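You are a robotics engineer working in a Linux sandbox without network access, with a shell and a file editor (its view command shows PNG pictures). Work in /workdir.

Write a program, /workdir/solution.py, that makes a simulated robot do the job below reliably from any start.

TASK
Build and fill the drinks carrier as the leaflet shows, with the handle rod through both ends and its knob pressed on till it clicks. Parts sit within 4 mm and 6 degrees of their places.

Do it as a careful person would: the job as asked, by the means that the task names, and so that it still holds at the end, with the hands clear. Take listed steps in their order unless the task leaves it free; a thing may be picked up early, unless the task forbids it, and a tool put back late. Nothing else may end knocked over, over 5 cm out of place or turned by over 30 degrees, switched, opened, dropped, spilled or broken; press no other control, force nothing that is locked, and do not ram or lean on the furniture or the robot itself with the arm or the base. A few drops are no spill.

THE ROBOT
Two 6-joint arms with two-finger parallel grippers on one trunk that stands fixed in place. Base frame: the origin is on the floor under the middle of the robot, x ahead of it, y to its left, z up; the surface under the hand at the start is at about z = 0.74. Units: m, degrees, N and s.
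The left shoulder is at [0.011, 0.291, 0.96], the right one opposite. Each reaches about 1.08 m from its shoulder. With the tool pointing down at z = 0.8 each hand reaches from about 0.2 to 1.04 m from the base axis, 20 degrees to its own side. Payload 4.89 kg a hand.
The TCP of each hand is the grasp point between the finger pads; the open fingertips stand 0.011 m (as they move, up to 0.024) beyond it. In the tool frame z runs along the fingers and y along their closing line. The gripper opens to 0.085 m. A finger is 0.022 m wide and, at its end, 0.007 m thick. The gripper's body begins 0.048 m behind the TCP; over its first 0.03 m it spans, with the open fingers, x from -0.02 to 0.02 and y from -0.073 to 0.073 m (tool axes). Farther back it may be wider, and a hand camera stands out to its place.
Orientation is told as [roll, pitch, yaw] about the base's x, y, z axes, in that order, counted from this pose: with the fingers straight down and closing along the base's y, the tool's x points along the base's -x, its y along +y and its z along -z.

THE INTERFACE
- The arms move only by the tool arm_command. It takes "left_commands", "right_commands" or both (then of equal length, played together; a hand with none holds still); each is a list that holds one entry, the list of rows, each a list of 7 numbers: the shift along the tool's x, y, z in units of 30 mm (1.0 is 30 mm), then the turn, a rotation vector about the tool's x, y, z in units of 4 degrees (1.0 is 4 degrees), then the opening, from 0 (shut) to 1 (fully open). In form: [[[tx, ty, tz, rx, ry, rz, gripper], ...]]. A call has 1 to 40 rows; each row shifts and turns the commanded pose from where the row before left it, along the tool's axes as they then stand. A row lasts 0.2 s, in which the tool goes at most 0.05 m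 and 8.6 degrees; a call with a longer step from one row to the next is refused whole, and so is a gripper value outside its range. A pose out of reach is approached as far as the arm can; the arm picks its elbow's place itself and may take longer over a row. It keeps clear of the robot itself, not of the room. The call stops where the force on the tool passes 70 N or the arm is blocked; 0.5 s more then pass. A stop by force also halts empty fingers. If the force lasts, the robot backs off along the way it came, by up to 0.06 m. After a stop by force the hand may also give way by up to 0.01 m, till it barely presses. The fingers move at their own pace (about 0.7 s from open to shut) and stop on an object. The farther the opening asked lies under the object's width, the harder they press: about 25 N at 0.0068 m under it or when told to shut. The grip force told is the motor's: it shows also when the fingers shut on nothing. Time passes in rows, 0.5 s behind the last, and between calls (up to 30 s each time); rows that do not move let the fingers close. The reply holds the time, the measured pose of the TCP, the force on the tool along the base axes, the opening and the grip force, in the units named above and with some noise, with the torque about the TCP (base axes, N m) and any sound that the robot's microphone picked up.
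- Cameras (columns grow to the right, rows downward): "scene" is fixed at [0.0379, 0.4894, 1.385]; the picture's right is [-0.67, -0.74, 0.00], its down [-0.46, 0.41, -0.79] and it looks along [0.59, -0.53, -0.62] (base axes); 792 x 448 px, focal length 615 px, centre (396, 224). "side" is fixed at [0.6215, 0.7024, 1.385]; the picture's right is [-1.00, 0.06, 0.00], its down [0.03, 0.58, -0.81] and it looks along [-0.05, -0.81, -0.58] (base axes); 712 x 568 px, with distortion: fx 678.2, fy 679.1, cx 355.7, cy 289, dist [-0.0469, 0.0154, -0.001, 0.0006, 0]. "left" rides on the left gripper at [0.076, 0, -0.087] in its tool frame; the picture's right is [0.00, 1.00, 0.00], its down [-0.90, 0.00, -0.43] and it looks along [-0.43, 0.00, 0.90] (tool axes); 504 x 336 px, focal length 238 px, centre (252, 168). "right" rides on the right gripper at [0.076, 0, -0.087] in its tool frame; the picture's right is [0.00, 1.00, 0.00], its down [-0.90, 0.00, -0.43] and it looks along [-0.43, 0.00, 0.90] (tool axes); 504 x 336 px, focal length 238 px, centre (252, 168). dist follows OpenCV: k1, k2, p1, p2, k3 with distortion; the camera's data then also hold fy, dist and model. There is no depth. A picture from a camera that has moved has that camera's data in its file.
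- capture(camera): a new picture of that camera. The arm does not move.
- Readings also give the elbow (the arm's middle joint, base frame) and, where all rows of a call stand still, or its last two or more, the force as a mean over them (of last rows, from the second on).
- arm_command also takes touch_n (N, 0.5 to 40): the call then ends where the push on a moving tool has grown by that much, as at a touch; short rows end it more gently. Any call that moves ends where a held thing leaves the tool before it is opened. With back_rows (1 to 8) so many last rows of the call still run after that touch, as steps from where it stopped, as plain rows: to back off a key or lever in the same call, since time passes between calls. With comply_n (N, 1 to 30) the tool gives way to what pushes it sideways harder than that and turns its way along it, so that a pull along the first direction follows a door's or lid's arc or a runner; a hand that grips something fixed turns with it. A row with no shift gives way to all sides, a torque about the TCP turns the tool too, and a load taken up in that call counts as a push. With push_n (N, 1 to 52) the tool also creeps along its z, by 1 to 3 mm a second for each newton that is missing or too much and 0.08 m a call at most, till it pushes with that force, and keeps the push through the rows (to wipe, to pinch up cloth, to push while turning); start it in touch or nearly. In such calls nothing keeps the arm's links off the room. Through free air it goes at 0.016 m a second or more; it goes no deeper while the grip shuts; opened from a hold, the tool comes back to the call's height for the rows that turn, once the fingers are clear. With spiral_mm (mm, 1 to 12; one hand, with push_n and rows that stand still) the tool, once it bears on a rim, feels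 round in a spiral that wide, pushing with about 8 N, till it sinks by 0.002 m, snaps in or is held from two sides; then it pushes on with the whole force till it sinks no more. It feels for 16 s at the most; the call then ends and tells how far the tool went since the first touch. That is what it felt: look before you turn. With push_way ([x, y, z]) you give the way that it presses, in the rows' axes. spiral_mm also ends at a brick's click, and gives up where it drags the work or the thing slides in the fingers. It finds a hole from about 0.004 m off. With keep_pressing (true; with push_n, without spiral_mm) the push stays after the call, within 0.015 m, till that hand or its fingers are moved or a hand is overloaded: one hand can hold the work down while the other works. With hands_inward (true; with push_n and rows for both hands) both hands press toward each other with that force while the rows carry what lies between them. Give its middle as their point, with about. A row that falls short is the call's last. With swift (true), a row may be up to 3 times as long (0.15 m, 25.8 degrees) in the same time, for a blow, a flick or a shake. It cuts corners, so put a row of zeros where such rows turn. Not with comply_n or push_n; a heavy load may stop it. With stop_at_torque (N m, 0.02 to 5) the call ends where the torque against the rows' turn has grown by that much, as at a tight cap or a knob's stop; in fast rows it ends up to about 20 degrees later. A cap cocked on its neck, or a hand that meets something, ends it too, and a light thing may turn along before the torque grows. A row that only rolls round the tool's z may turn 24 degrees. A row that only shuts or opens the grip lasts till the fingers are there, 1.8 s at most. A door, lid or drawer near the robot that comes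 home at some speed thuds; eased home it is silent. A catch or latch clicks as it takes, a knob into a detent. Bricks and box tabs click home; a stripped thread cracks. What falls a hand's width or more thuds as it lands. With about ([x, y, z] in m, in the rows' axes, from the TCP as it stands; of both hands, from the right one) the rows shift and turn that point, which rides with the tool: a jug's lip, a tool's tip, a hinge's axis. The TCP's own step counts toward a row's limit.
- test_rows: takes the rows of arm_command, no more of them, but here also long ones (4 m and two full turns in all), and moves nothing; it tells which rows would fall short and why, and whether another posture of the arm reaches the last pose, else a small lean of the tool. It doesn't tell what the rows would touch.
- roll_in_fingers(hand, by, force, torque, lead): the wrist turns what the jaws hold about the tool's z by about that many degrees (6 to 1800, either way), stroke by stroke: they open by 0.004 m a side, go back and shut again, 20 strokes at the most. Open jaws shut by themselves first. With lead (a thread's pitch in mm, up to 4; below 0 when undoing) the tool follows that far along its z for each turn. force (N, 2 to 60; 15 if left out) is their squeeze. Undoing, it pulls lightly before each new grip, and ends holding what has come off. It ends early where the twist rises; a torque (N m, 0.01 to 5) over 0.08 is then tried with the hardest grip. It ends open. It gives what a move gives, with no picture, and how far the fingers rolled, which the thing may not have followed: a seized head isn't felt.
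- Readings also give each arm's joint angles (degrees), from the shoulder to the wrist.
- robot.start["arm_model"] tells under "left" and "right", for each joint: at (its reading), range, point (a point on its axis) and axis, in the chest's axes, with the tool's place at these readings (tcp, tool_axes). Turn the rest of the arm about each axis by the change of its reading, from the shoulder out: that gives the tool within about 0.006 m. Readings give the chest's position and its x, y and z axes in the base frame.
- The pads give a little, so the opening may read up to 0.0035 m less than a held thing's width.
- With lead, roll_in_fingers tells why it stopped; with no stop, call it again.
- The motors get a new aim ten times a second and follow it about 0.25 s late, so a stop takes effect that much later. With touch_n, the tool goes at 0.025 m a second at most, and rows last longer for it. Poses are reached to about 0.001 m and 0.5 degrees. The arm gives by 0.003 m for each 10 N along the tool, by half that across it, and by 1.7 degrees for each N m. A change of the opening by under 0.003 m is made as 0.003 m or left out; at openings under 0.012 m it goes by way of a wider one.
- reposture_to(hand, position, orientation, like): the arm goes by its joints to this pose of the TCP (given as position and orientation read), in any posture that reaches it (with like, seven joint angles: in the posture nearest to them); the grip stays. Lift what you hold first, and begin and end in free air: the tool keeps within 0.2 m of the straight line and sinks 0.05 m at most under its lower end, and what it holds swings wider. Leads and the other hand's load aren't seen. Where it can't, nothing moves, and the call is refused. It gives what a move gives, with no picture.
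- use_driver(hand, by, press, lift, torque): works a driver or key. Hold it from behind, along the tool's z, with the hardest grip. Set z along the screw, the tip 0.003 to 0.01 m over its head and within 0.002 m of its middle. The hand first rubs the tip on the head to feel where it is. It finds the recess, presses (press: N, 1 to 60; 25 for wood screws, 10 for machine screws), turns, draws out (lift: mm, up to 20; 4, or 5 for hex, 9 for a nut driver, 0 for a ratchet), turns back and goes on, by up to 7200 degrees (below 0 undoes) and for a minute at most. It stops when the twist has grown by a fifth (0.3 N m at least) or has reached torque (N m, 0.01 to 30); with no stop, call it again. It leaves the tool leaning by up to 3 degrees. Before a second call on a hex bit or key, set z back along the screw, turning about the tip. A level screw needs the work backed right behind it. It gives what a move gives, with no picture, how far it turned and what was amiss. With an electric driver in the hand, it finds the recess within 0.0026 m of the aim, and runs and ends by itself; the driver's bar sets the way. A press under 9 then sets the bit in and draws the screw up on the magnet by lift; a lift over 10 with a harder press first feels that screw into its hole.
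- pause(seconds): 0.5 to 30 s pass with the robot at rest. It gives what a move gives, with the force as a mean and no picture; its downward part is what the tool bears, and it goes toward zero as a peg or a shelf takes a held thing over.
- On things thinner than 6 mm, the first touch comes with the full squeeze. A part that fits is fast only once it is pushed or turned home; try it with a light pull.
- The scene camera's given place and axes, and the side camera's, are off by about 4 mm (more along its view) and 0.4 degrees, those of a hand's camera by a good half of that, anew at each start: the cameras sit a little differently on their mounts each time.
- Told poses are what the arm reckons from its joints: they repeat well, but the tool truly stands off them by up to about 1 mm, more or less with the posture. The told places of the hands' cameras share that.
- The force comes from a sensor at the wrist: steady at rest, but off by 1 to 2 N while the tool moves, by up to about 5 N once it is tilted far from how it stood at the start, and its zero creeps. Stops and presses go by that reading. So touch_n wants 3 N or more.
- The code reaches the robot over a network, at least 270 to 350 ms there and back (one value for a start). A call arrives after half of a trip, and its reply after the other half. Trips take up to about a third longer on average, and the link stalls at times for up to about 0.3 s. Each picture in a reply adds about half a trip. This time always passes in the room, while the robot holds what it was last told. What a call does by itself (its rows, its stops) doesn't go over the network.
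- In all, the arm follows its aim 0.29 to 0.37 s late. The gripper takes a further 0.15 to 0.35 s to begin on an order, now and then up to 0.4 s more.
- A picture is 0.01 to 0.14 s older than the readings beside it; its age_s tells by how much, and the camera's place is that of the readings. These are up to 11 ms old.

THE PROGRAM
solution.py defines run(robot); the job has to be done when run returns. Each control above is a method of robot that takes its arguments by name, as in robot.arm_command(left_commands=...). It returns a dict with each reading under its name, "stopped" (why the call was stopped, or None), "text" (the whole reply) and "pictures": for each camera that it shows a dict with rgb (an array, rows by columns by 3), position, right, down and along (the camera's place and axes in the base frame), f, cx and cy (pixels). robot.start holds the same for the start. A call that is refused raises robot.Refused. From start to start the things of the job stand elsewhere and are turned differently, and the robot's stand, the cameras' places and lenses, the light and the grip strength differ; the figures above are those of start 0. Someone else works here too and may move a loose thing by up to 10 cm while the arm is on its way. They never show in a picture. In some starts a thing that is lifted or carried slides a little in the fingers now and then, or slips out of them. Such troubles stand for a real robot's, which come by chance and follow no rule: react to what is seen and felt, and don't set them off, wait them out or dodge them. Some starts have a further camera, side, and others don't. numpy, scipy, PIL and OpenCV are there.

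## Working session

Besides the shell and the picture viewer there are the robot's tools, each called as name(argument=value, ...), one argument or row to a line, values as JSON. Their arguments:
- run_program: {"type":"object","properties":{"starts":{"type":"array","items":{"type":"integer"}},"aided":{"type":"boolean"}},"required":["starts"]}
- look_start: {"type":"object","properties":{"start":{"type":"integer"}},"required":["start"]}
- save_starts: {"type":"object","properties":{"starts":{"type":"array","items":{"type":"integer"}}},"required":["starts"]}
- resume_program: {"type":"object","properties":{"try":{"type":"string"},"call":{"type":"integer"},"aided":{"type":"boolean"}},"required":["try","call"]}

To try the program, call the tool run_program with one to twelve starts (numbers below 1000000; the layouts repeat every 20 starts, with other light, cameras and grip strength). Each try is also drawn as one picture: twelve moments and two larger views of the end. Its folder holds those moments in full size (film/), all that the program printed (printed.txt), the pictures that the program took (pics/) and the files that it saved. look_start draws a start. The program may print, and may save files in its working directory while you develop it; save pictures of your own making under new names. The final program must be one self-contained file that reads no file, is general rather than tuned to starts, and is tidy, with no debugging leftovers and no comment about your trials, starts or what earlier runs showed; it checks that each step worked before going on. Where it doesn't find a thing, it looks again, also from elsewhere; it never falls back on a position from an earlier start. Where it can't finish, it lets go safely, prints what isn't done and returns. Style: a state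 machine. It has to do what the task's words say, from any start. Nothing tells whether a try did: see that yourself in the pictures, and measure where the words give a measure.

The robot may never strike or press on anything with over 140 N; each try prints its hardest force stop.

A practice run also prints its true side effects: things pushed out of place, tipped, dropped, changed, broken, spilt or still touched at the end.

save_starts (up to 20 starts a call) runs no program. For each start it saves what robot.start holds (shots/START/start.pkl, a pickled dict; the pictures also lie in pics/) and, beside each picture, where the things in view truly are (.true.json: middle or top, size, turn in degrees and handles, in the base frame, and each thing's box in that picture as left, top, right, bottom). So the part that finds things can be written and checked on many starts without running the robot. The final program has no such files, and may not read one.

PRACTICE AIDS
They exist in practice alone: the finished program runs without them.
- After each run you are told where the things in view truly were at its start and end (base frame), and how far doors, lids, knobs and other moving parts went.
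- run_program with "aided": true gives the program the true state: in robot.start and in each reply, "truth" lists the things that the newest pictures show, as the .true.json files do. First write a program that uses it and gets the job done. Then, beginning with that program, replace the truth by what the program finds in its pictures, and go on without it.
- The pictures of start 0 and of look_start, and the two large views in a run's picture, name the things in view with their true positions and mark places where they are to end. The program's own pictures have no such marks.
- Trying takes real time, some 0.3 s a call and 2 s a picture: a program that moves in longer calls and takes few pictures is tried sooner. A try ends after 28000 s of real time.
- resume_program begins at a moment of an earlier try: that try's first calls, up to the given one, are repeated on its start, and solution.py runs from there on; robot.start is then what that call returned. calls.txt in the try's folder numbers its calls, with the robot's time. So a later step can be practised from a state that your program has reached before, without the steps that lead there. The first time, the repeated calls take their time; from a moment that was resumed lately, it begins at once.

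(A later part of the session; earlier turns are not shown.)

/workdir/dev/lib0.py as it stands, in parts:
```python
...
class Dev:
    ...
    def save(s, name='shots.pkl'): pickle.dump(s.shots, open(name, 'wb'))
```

```bash
cd /workdir; cat dev/ends.py | head -40; python dev/ends.py <<'E'
260 : drinks carrier middle [0.595, -0.075, 0.824], turned 174.0 degrees; short divider middle [0.595, -0.076, 0.778], turned 84.0 degrees; long divider middle [0.596, -0.076, 0.778], turned -6.0 degrees; zobo bottle middle [0.555, -0.105, 0.809], turned 10.0 degrees; zobo bottle middle [0.635, -0.045, 0.809], turned -149.0 degrees; kunu bottle middle [0.628, -0.112, 0.809], turned 96.0 degrees; kunu bottle middle [0.562, -0.038, 0.809], turned 111.0 degrees; handle rod middle [0.593, -0.075, 0.889], turned 85.0 degrees; end knob middle [0.687, -0.084, 0.889], turned 85.0 degrees
261 : drinks carrier middle [0.546, 0.021, 0.824], turned 98.0 degrees; short divider middle [0.546, 0.021, 0.778], turned -172.0 degrees; long divider middle [0.546, 0.021, 0.778], turned -82.0 degrees; zobo bottle middle [0.587, -0.01, 0.809], turned 1.0 degrees; zobo bottle middle [0.508, 0.053, 0.809], turned 35.0 degrees; kunu bottle middle [0.575, 0.063, 0.809], turned 8.0 degrees; kunu bottle middle [0.516, -0.019, 0.809], turned -82.0 degrees; handle rod middle [0.546, 0.024, 0.889], turned 7.0 degrees; end knob middle [0.559, -0.07, 0.889], turned 8.0 degrees
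262 : drinks carrier middle [0.405, -0.042, 0.824], turned -107.0 degrees; short divider middle [0.405, -0.043, 0.778], turned -17.0 degrees; long divider middle [0.405, -0.043, 0.778], turned -107.0 degrees; zobo bottle middle [0.427, -0.088, 0.809], turned -46.0 degrees; zobo bottle middle [0.383, 0.004, 0.809], turned -29.0 degrees; kunu bottle middle [0.361, -0.068, 0.809], turned -99.0 degrees; kunu bottle middle [0.449, -0.017, 0.809], turned -76.0 degrees; handle rod middle [0.406, -0.039, 0.889], turned -17.0 degrees; end knob middle [0.378, -0.129, 0.889], turned -17.0 degrees
263 : drinks carrier middle [0.565, 0.03, 0.824], turned 119.0 degrees; short divider middle [0.565, 0.03, 0.778], turned -151.0 degrees; long divider middle [0.566, 0.03, 0.778], turned 119.0 degrees; zobo bottle middle [0.613, 0.013, 0.809], turned -94.0 degrees; zobo bottle middle [0.518, 0.045, 0.809], turned -154.0 degrees; kunu bottle middle [0.553, -0.019, 0.809], turned 142.0 degrees; kunu bottle middle [0.576, 0.079, 0.809], turned -128.0 degrees; handle rod middle [0.563, 0.032, 0.889], turned 29.0 degrees; end knob middle [0.61, -0.05, 0.889], turned 30.0 degrees
264 : drinks carrier middle [0.569, 0.092, 0.824], turned 22.0 degrees; short divider middle [0.569, 0.092, 0.778], turned -68.0 degrees; long divider middle [0.569, 0.092, 0.778], turned 23.0 degrees; zobo bottle middle [0.547, 0.046, 0.809], turned 14.0 degrees; zobo bottle middle [0.591, 0.139, 0.809], turned -103.0 degrees; kunu bottle middle [0.523, 0.109, 0.809], turned -86.0 degrees; kunu bottle middle [0.616, 0.075, 0.809], turned -49.0 degrees; handle rod middle [0.567, 0.091, 0.889], turned -67.0 degrees; end knob middle [0.654, 0.127, 0.889], turned 113.0 degrees
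266 : drinks carrier middle [0.547, 0.015, 0.824], turned 113.0 degrees; short divider middle [0.547, 0.015, 0.778], turned 23.0 degrees; long divider middle [0.547, 0.015, 0.778], turned -67.0 degrees; zobo bottle middle [0.592, -0.005, 0.809], turned 43.0 degrees; zobo bottle middle [0.5, 0.035, 0.809], turned 157.0 degrees; kunu bottle middle [0.564, 0.063, 0.809], turned -19.0 degrees; kunu bottle middle [0.531, -0.033, 0.809], turned -25.0 degrees; handle rod middle [0.546, 0.017, 0.889], turned 23.0 degrees; end knob middle [0.582, -0.07, 0.889], turned 23.0 degrees
268 : drinks carrier middle [0.544, 0.007, 0.824], turned 0.0 degrees; short divider middle [0.544, 0.007, 0.778], turned -90.0 degrees; long divider middle [0.544, 0.007, 0.778], turned 0.0 degrees; zobo bottle middle [0.507, -0.027, 0.809], turned 148.0 degrees; zobo bottle middle [0.581, 0.041, 0.809], turned -70.0 degrees; kunu bottle middle [0.583, -0.027, 0.809], turned -111.0 degrees; kunu bottle middle [0.507, 0.042, 0.809], turned 55.0 degrees; handle rod middle [0.542, 0.007, 0.889], turned 90.0 degrees; end knob middle [0.636, 0.008, 0.889], turned -90.0 degrees
273 : drinks carrier middle [0.568, 0.065, 0.824], turned 98.0 degrees; short divider middle [0.568, 0.065, 0.778], turned -172.0 degrees; long divider middle [0.568, 0.064, 0.778], turned -82.0 degrees; zobo bottle middle [0.529, 0.098, 0.809], turned 90.0 degrees; zobo bottle middle [0.608, 0.032, 0.809], turned 124.0 degrees; kunu bottle middle [0.596, 0.107, 0.809], turned -85.0 degrees; kunu bottle middle [0.539, 0.024, 0.809], turned 38.0 degrees; handle rod middle [0.568, 0.068, 0.889], turned 7.0 degrees; end knob middle [0.58, -0.026, 0.889], turned 8.0 degrees
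274 : drinks carrier middle [0.485, 0.13, 0.824], turned -95.0 degrees; short divider middle [0.485, 0.131, 0.778], turned -5.0 degrees; long divider middle [0.485, 0.131, 0.778], turned -95.0 degrees; zobo bottle middle [0.515, 0.09, 0.809], turned -14.0 degrees; zobo bottle middle [0.453, 0.17, 0.809], turned 130.0 degrees; kunu bottle middle [0.522, 0.163, 0.809], turned -87.0 degrees; kunu bottle middle [0.448, 0.097, 0.809], turned 166.0 degrees; handle rod middle [0.485, 0.133, 0.889], turned -5.0 degrees; end knob middle [0.477, 0.039, 0.889], turned -5.0 degrees
276 : drinks carrier middle [0.493, -0.009, 0.824], turned 66.0 degrees; short divider middle [0.492, -0.009, 0.778], turned -24.0 degrees; long divider middle [0.493, -0.008, 0.778], turned 66.0 degrees; zobo bottle middle [0.509, -0.057, 0.809], turned -104.0 degrees; zobo bottle middle [0.477, 0.039, 0.809], turned -56.0 degrees; kunu bottle middle [0.446, -0.03, 0.809], turned -17.0 degrees; kunu bottle middle [0.538, 0.011, 0.809], turned 158.0 degrees; handle rod middle [0.493, -0.007, 0.889], turned -24.0 degrees; end knob middle [0.455, -0.093, 0.889], turned -24.0 degrees
E
for d in runs/034_start*; do echo "$d: $(cat $d/printed.txt | tr '\n' '|')"; done; ls runs/034_start274; head -5 runs/034_start274/calls.txt; cmp solution.py tmp/solution_v10.py && echo same
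```

```text
import re,sys,numpy as np
for line in sys.stdin:
    if not line.strip(): continue
    tag=line.split()[0]
    T=[(n.strip(),np.array(eval(c)),float(a)) for n,c,a in re.findall(r'([a-z ]+) middle (\[[^\]]*\]), turned ([-\d.]+)',line)]
    c,yaw=T[0][1],np.radians(T[0][2]); R=np.array([[np.cos(yaw),np.sin(yaw),0],[-np.sin(yaw),np.cos(yaw),0],[0,0,1]])
    out=[]
    for n,p,a in T[1:]:
        q=R@(p-c*[1,1,0]); da=(a-T[0][2]+45)%90-45
        if 'divider' in n: want=[0,0,.778]
        elif 'zobo' in n: s=np.sign(q[0]); want=[.037*s,.034*s,.809]
        elif 'kunu' in n: s=np.sign(q[0]); want=[.037*s,-.034*s,.809]
        elif 'rod' in n: k=[np.sign((R@(p2-c))[0]) for n2,p2,_ in T if n2=='end knob'][0]; want=[-.003*k,0,.890]
        elif n=='end knob': want=[.091*k,0,.890]
        else: continue
        out.append(f"{n.split()[0]} {1000*np.linalg.norm(q-want):.1f}"+('' if 'bottle' in n else f'/{da:.0f}d'))
    print(tag,' '.join(out))
260 short 1.0/0d long 1.4/0d zobo 0.4 zobo 0.4 kunu 0.7 kunu 0.7 handle 1.4/1d end 1.9/1d
261 short 0.0/0d long 0.0/0d zobo 2.4 zobo 0.8 kunu 0.8 kunu 2.0 handle 1.1/-1d end 1.4/0d
262 short 1.0/0d long 1.0/0d zobo 0.7 zobo 0.7 kunu 0.9 kunu 0.8 handle 1.0/0d end 1.1/0d
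263 short 0.0/0d long 1.0/0d zobo 1.2 zobo 1.1 kunu 0.3 kunu 0.8 handle 1.3/0d end 1.4/1d
264 short 0.0/0d long 0.0/1d zobo 0.8 zobo 1.7 kunu 1.2 kunu 0.7 handle 1.3/1d end 1.5/1d
266 short 0.0/0d long 0.0/0d zobo 1.1 zobo 1.5 kunu 0.7 kunu 1.1 handle 1.3/0d end 1.7/0d
268 short 0.0/0d long 0.0/0d zobo 0.0 zobo 0.0 kunu 2.0 kunu 1.0 handle 1.4/0d end 1.7/0d
273 short 0.0/0d long 1.0/0d zobo 1.1 zobo 1.6 kunu 0.8 kunu 0.6 handle 1.1/-1d end 1.5/0d
274 short 1.0/0d long 1.0/0d zobo 0.7 zobo 1.4 kunu 0.9 kunu 0.9 handle 1.0/0d end 1.1/0d
276 short 1.0/0d long 1.0/0d zobo 0.4 zobo 0.4 kunu 1.4 kunu 1.1 handle 1.7/0d end 1.7/0d
runs/034_start260: The carrier is built and filled.|
runs/034_start261: The carrier is built and filled.|
runs/034_start262: The carrier is built and filled.|
runs/034_start263: The carrier is built and filled.|
runs/034_start264: The carrier is built and filled.|
runs/034_start266: The carrier is built and filled.|
runs/034_start268: The carrier is built and filled.|
runs/034_start273: The carrier is built and filled.|
runs/034_start274: carry: the short divider slipped out of the fingers|The carrier is built and filled.|
runs/034_start276: The carrier is built and filled.|
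calls.txt
film
film.png
pics
printed.txt
solution.py
1 2.7 s arm_command
2 3.1 s capture
3 5.6 s arm_command
4 6.0 s capture
5 8.5 s arm_command
same
```

View /workdir/runs/034_start274/film.png

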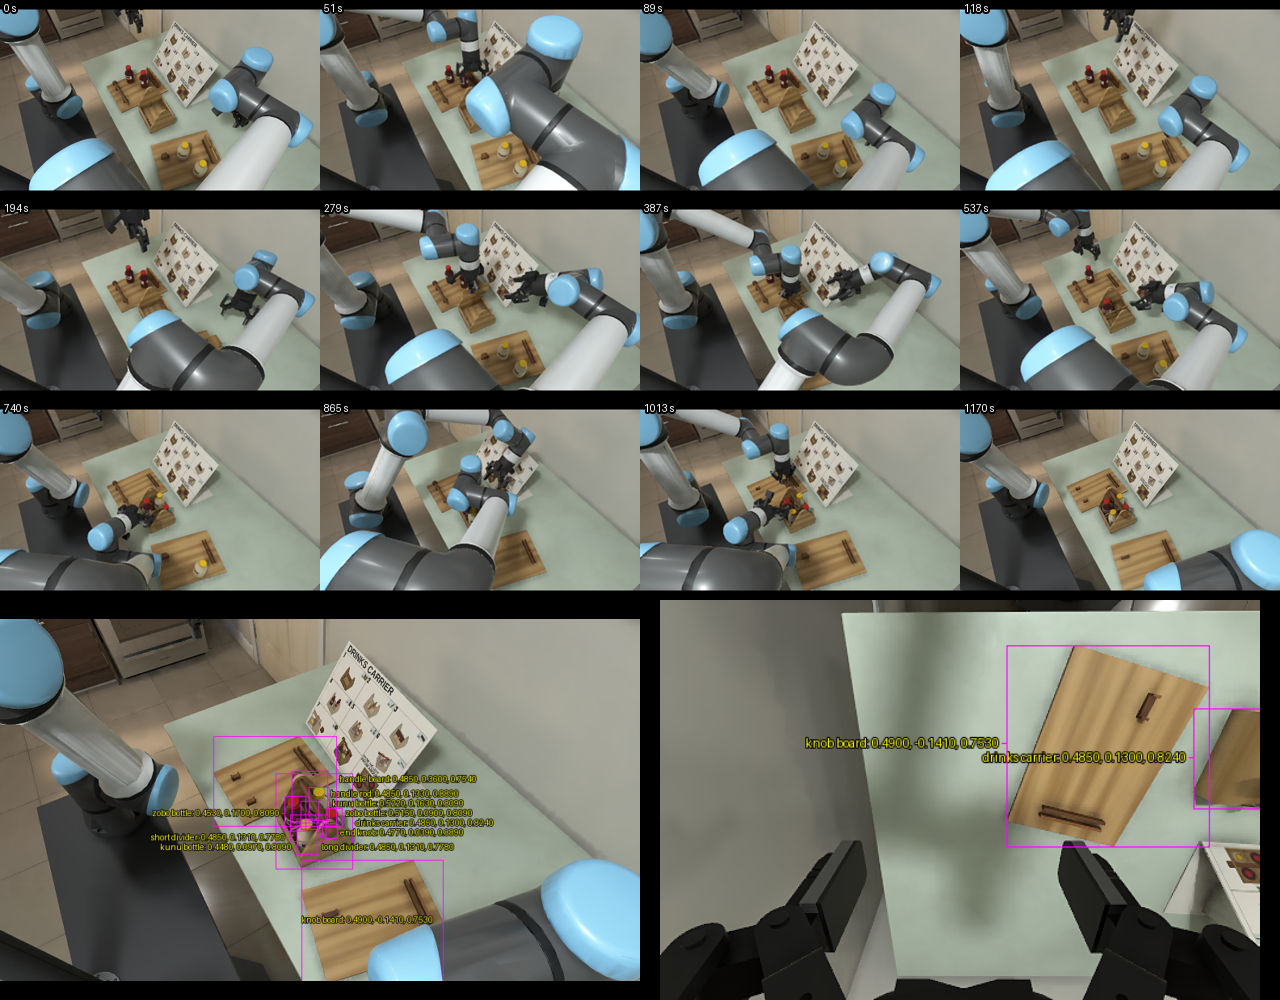

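```bash
cd /workdir; sed -n 1,24p solution.py; echo ...; grep -n "#" solution.py; grep -n "print(" solution.py; grep -n -i "start [0-9]\|trial run\|earlier run\|debug\|todo\|imwrite\|np.save\|np.load\|time.sleep" solution.py; python - <<'E'
from PIL import Image, ImageDraw
import glob
ims=[]
for d in sorted(glob.glob('runs/034_start*')):
    f=sorted(glob.glob(d+'/film/*'))
    im=Image.open(d+'/film.png').convert('RGB').crop((960,400,1280,600)).resize((480,300),Image.LANCZOS)
    ImageDraw.Draw(im).text((400,2),d[-3:],fill=(255,255,0)); ims.append(im)
M=Image.new('RGB',(480*4,300*3))
for i,im in enumerate(ims): M.paste(im,(480*(i%4),300*(i//4)))
M.save('tmp/ends034.png')
E
```

```text
"""Builds and fills the drinks carrier.

The leaflet's order is kept: short divider, long divider, two zobo and two kunu bottles crosswise, handle rod, knob.
Each thing has a model, whose edges are fitted to the pictures of the hands' cameras. One hand carries a part while
the other watches it on its way in. The state machine is the class Job, at the end of the file; for each part it runs

    choose > fetch > grasp > carry > align <> advance > insert (the knob: back_rod > press) > release > verify

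and a step that fails leads through recover to a new survey of the table.
"""

import bisect
import collections
import contextlib
import functools
import itertools

import cv2
import numpy as np
from scipy.spatial import ConvexHull
from scipy.spatial.transform import Rotation

X, Y, Z = np.eye(3)
DOWN = np.diag([-1.0, 1.0, -1.0])
...
28:# ---------------------------------------------------------------- poses (4 x 4 matrices)
102:# ---------------------------------------------------------------- shapes
242:# ---------------------------------------------------------------- the things of the job
365:# ---------------------------------------------------------------- the hand
401:# ---------------------------------------------------------------- the arms
515:# ---------------------------------------------------------------- seeing
889:# ---------------------------------------------------------------- moving and looking
1151:# ---------------------------------------------------------------- the parts, their grips and their places
1257:# ---------------------------------------------------------------- planning
1496:# ---------------------------------------------------------------- finding and following things
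1646:# ---------------------------------------------------------------- the job
1663:    # -------- the held part and its way in
1742:    # -------- states
2092:        print("Not done: " + "; ".join(undone) + "." if undone else "The carrier is built and filled.")
2102:            print(f"{state.__name__}: {trouble}")
```

View /workdir/tmp/ends034.png

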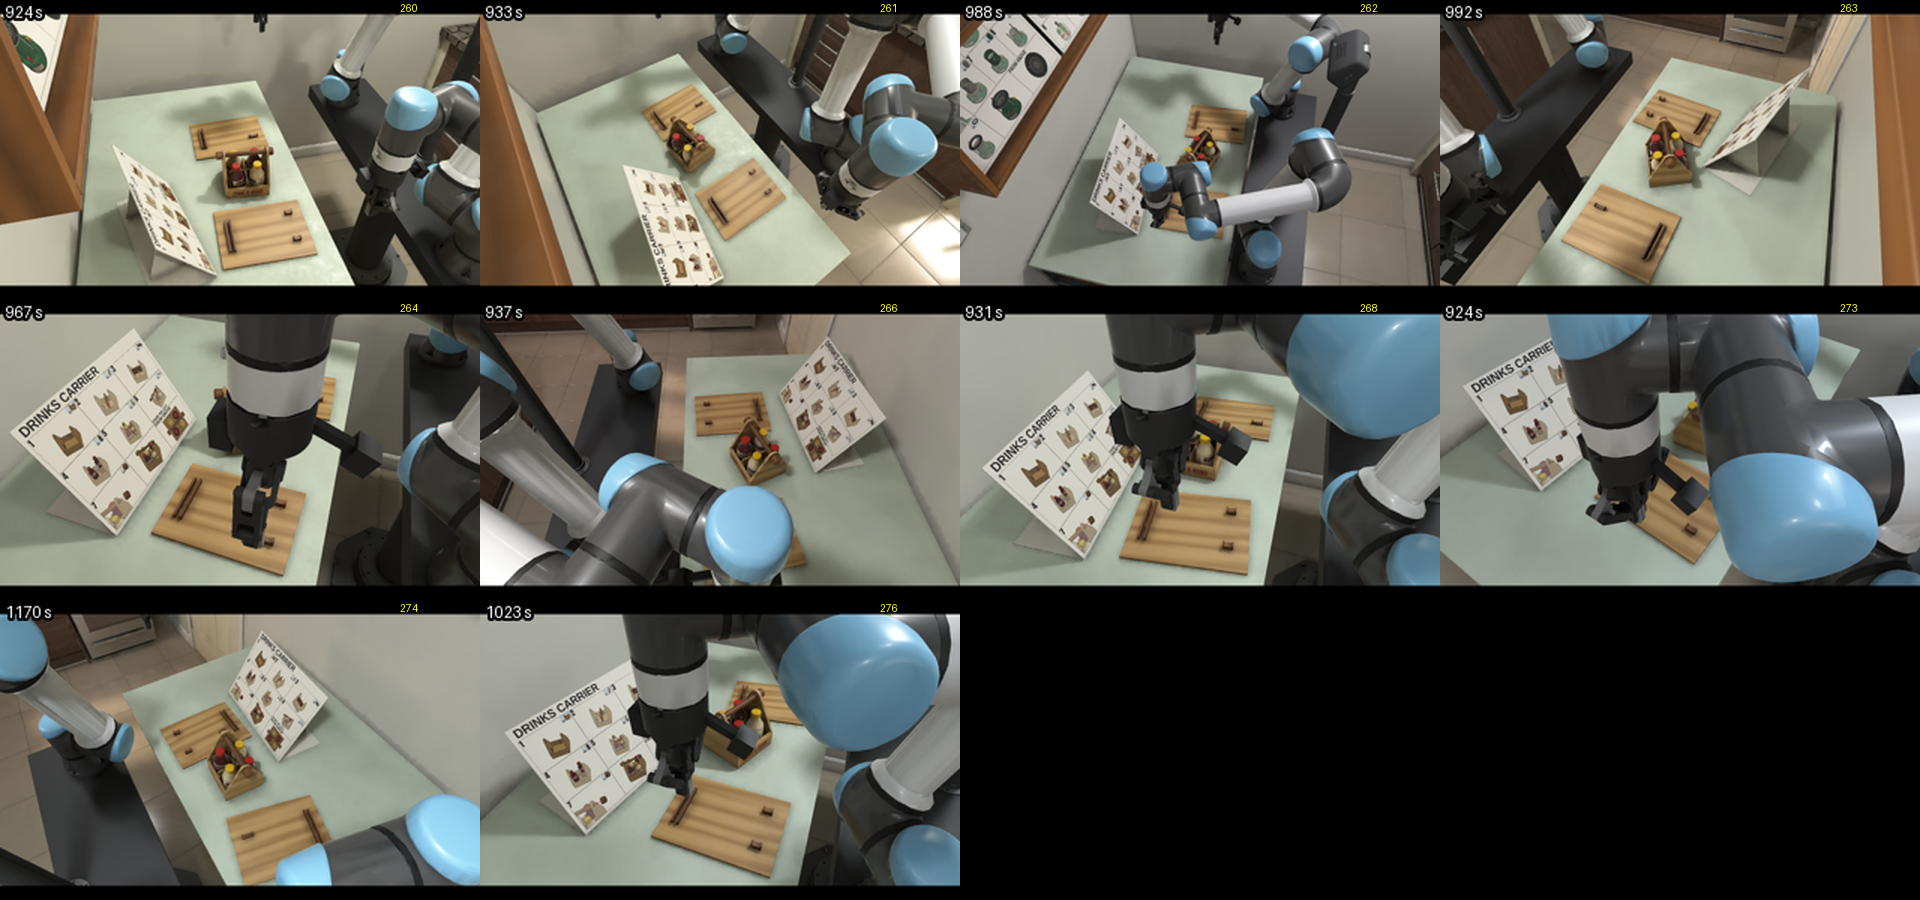

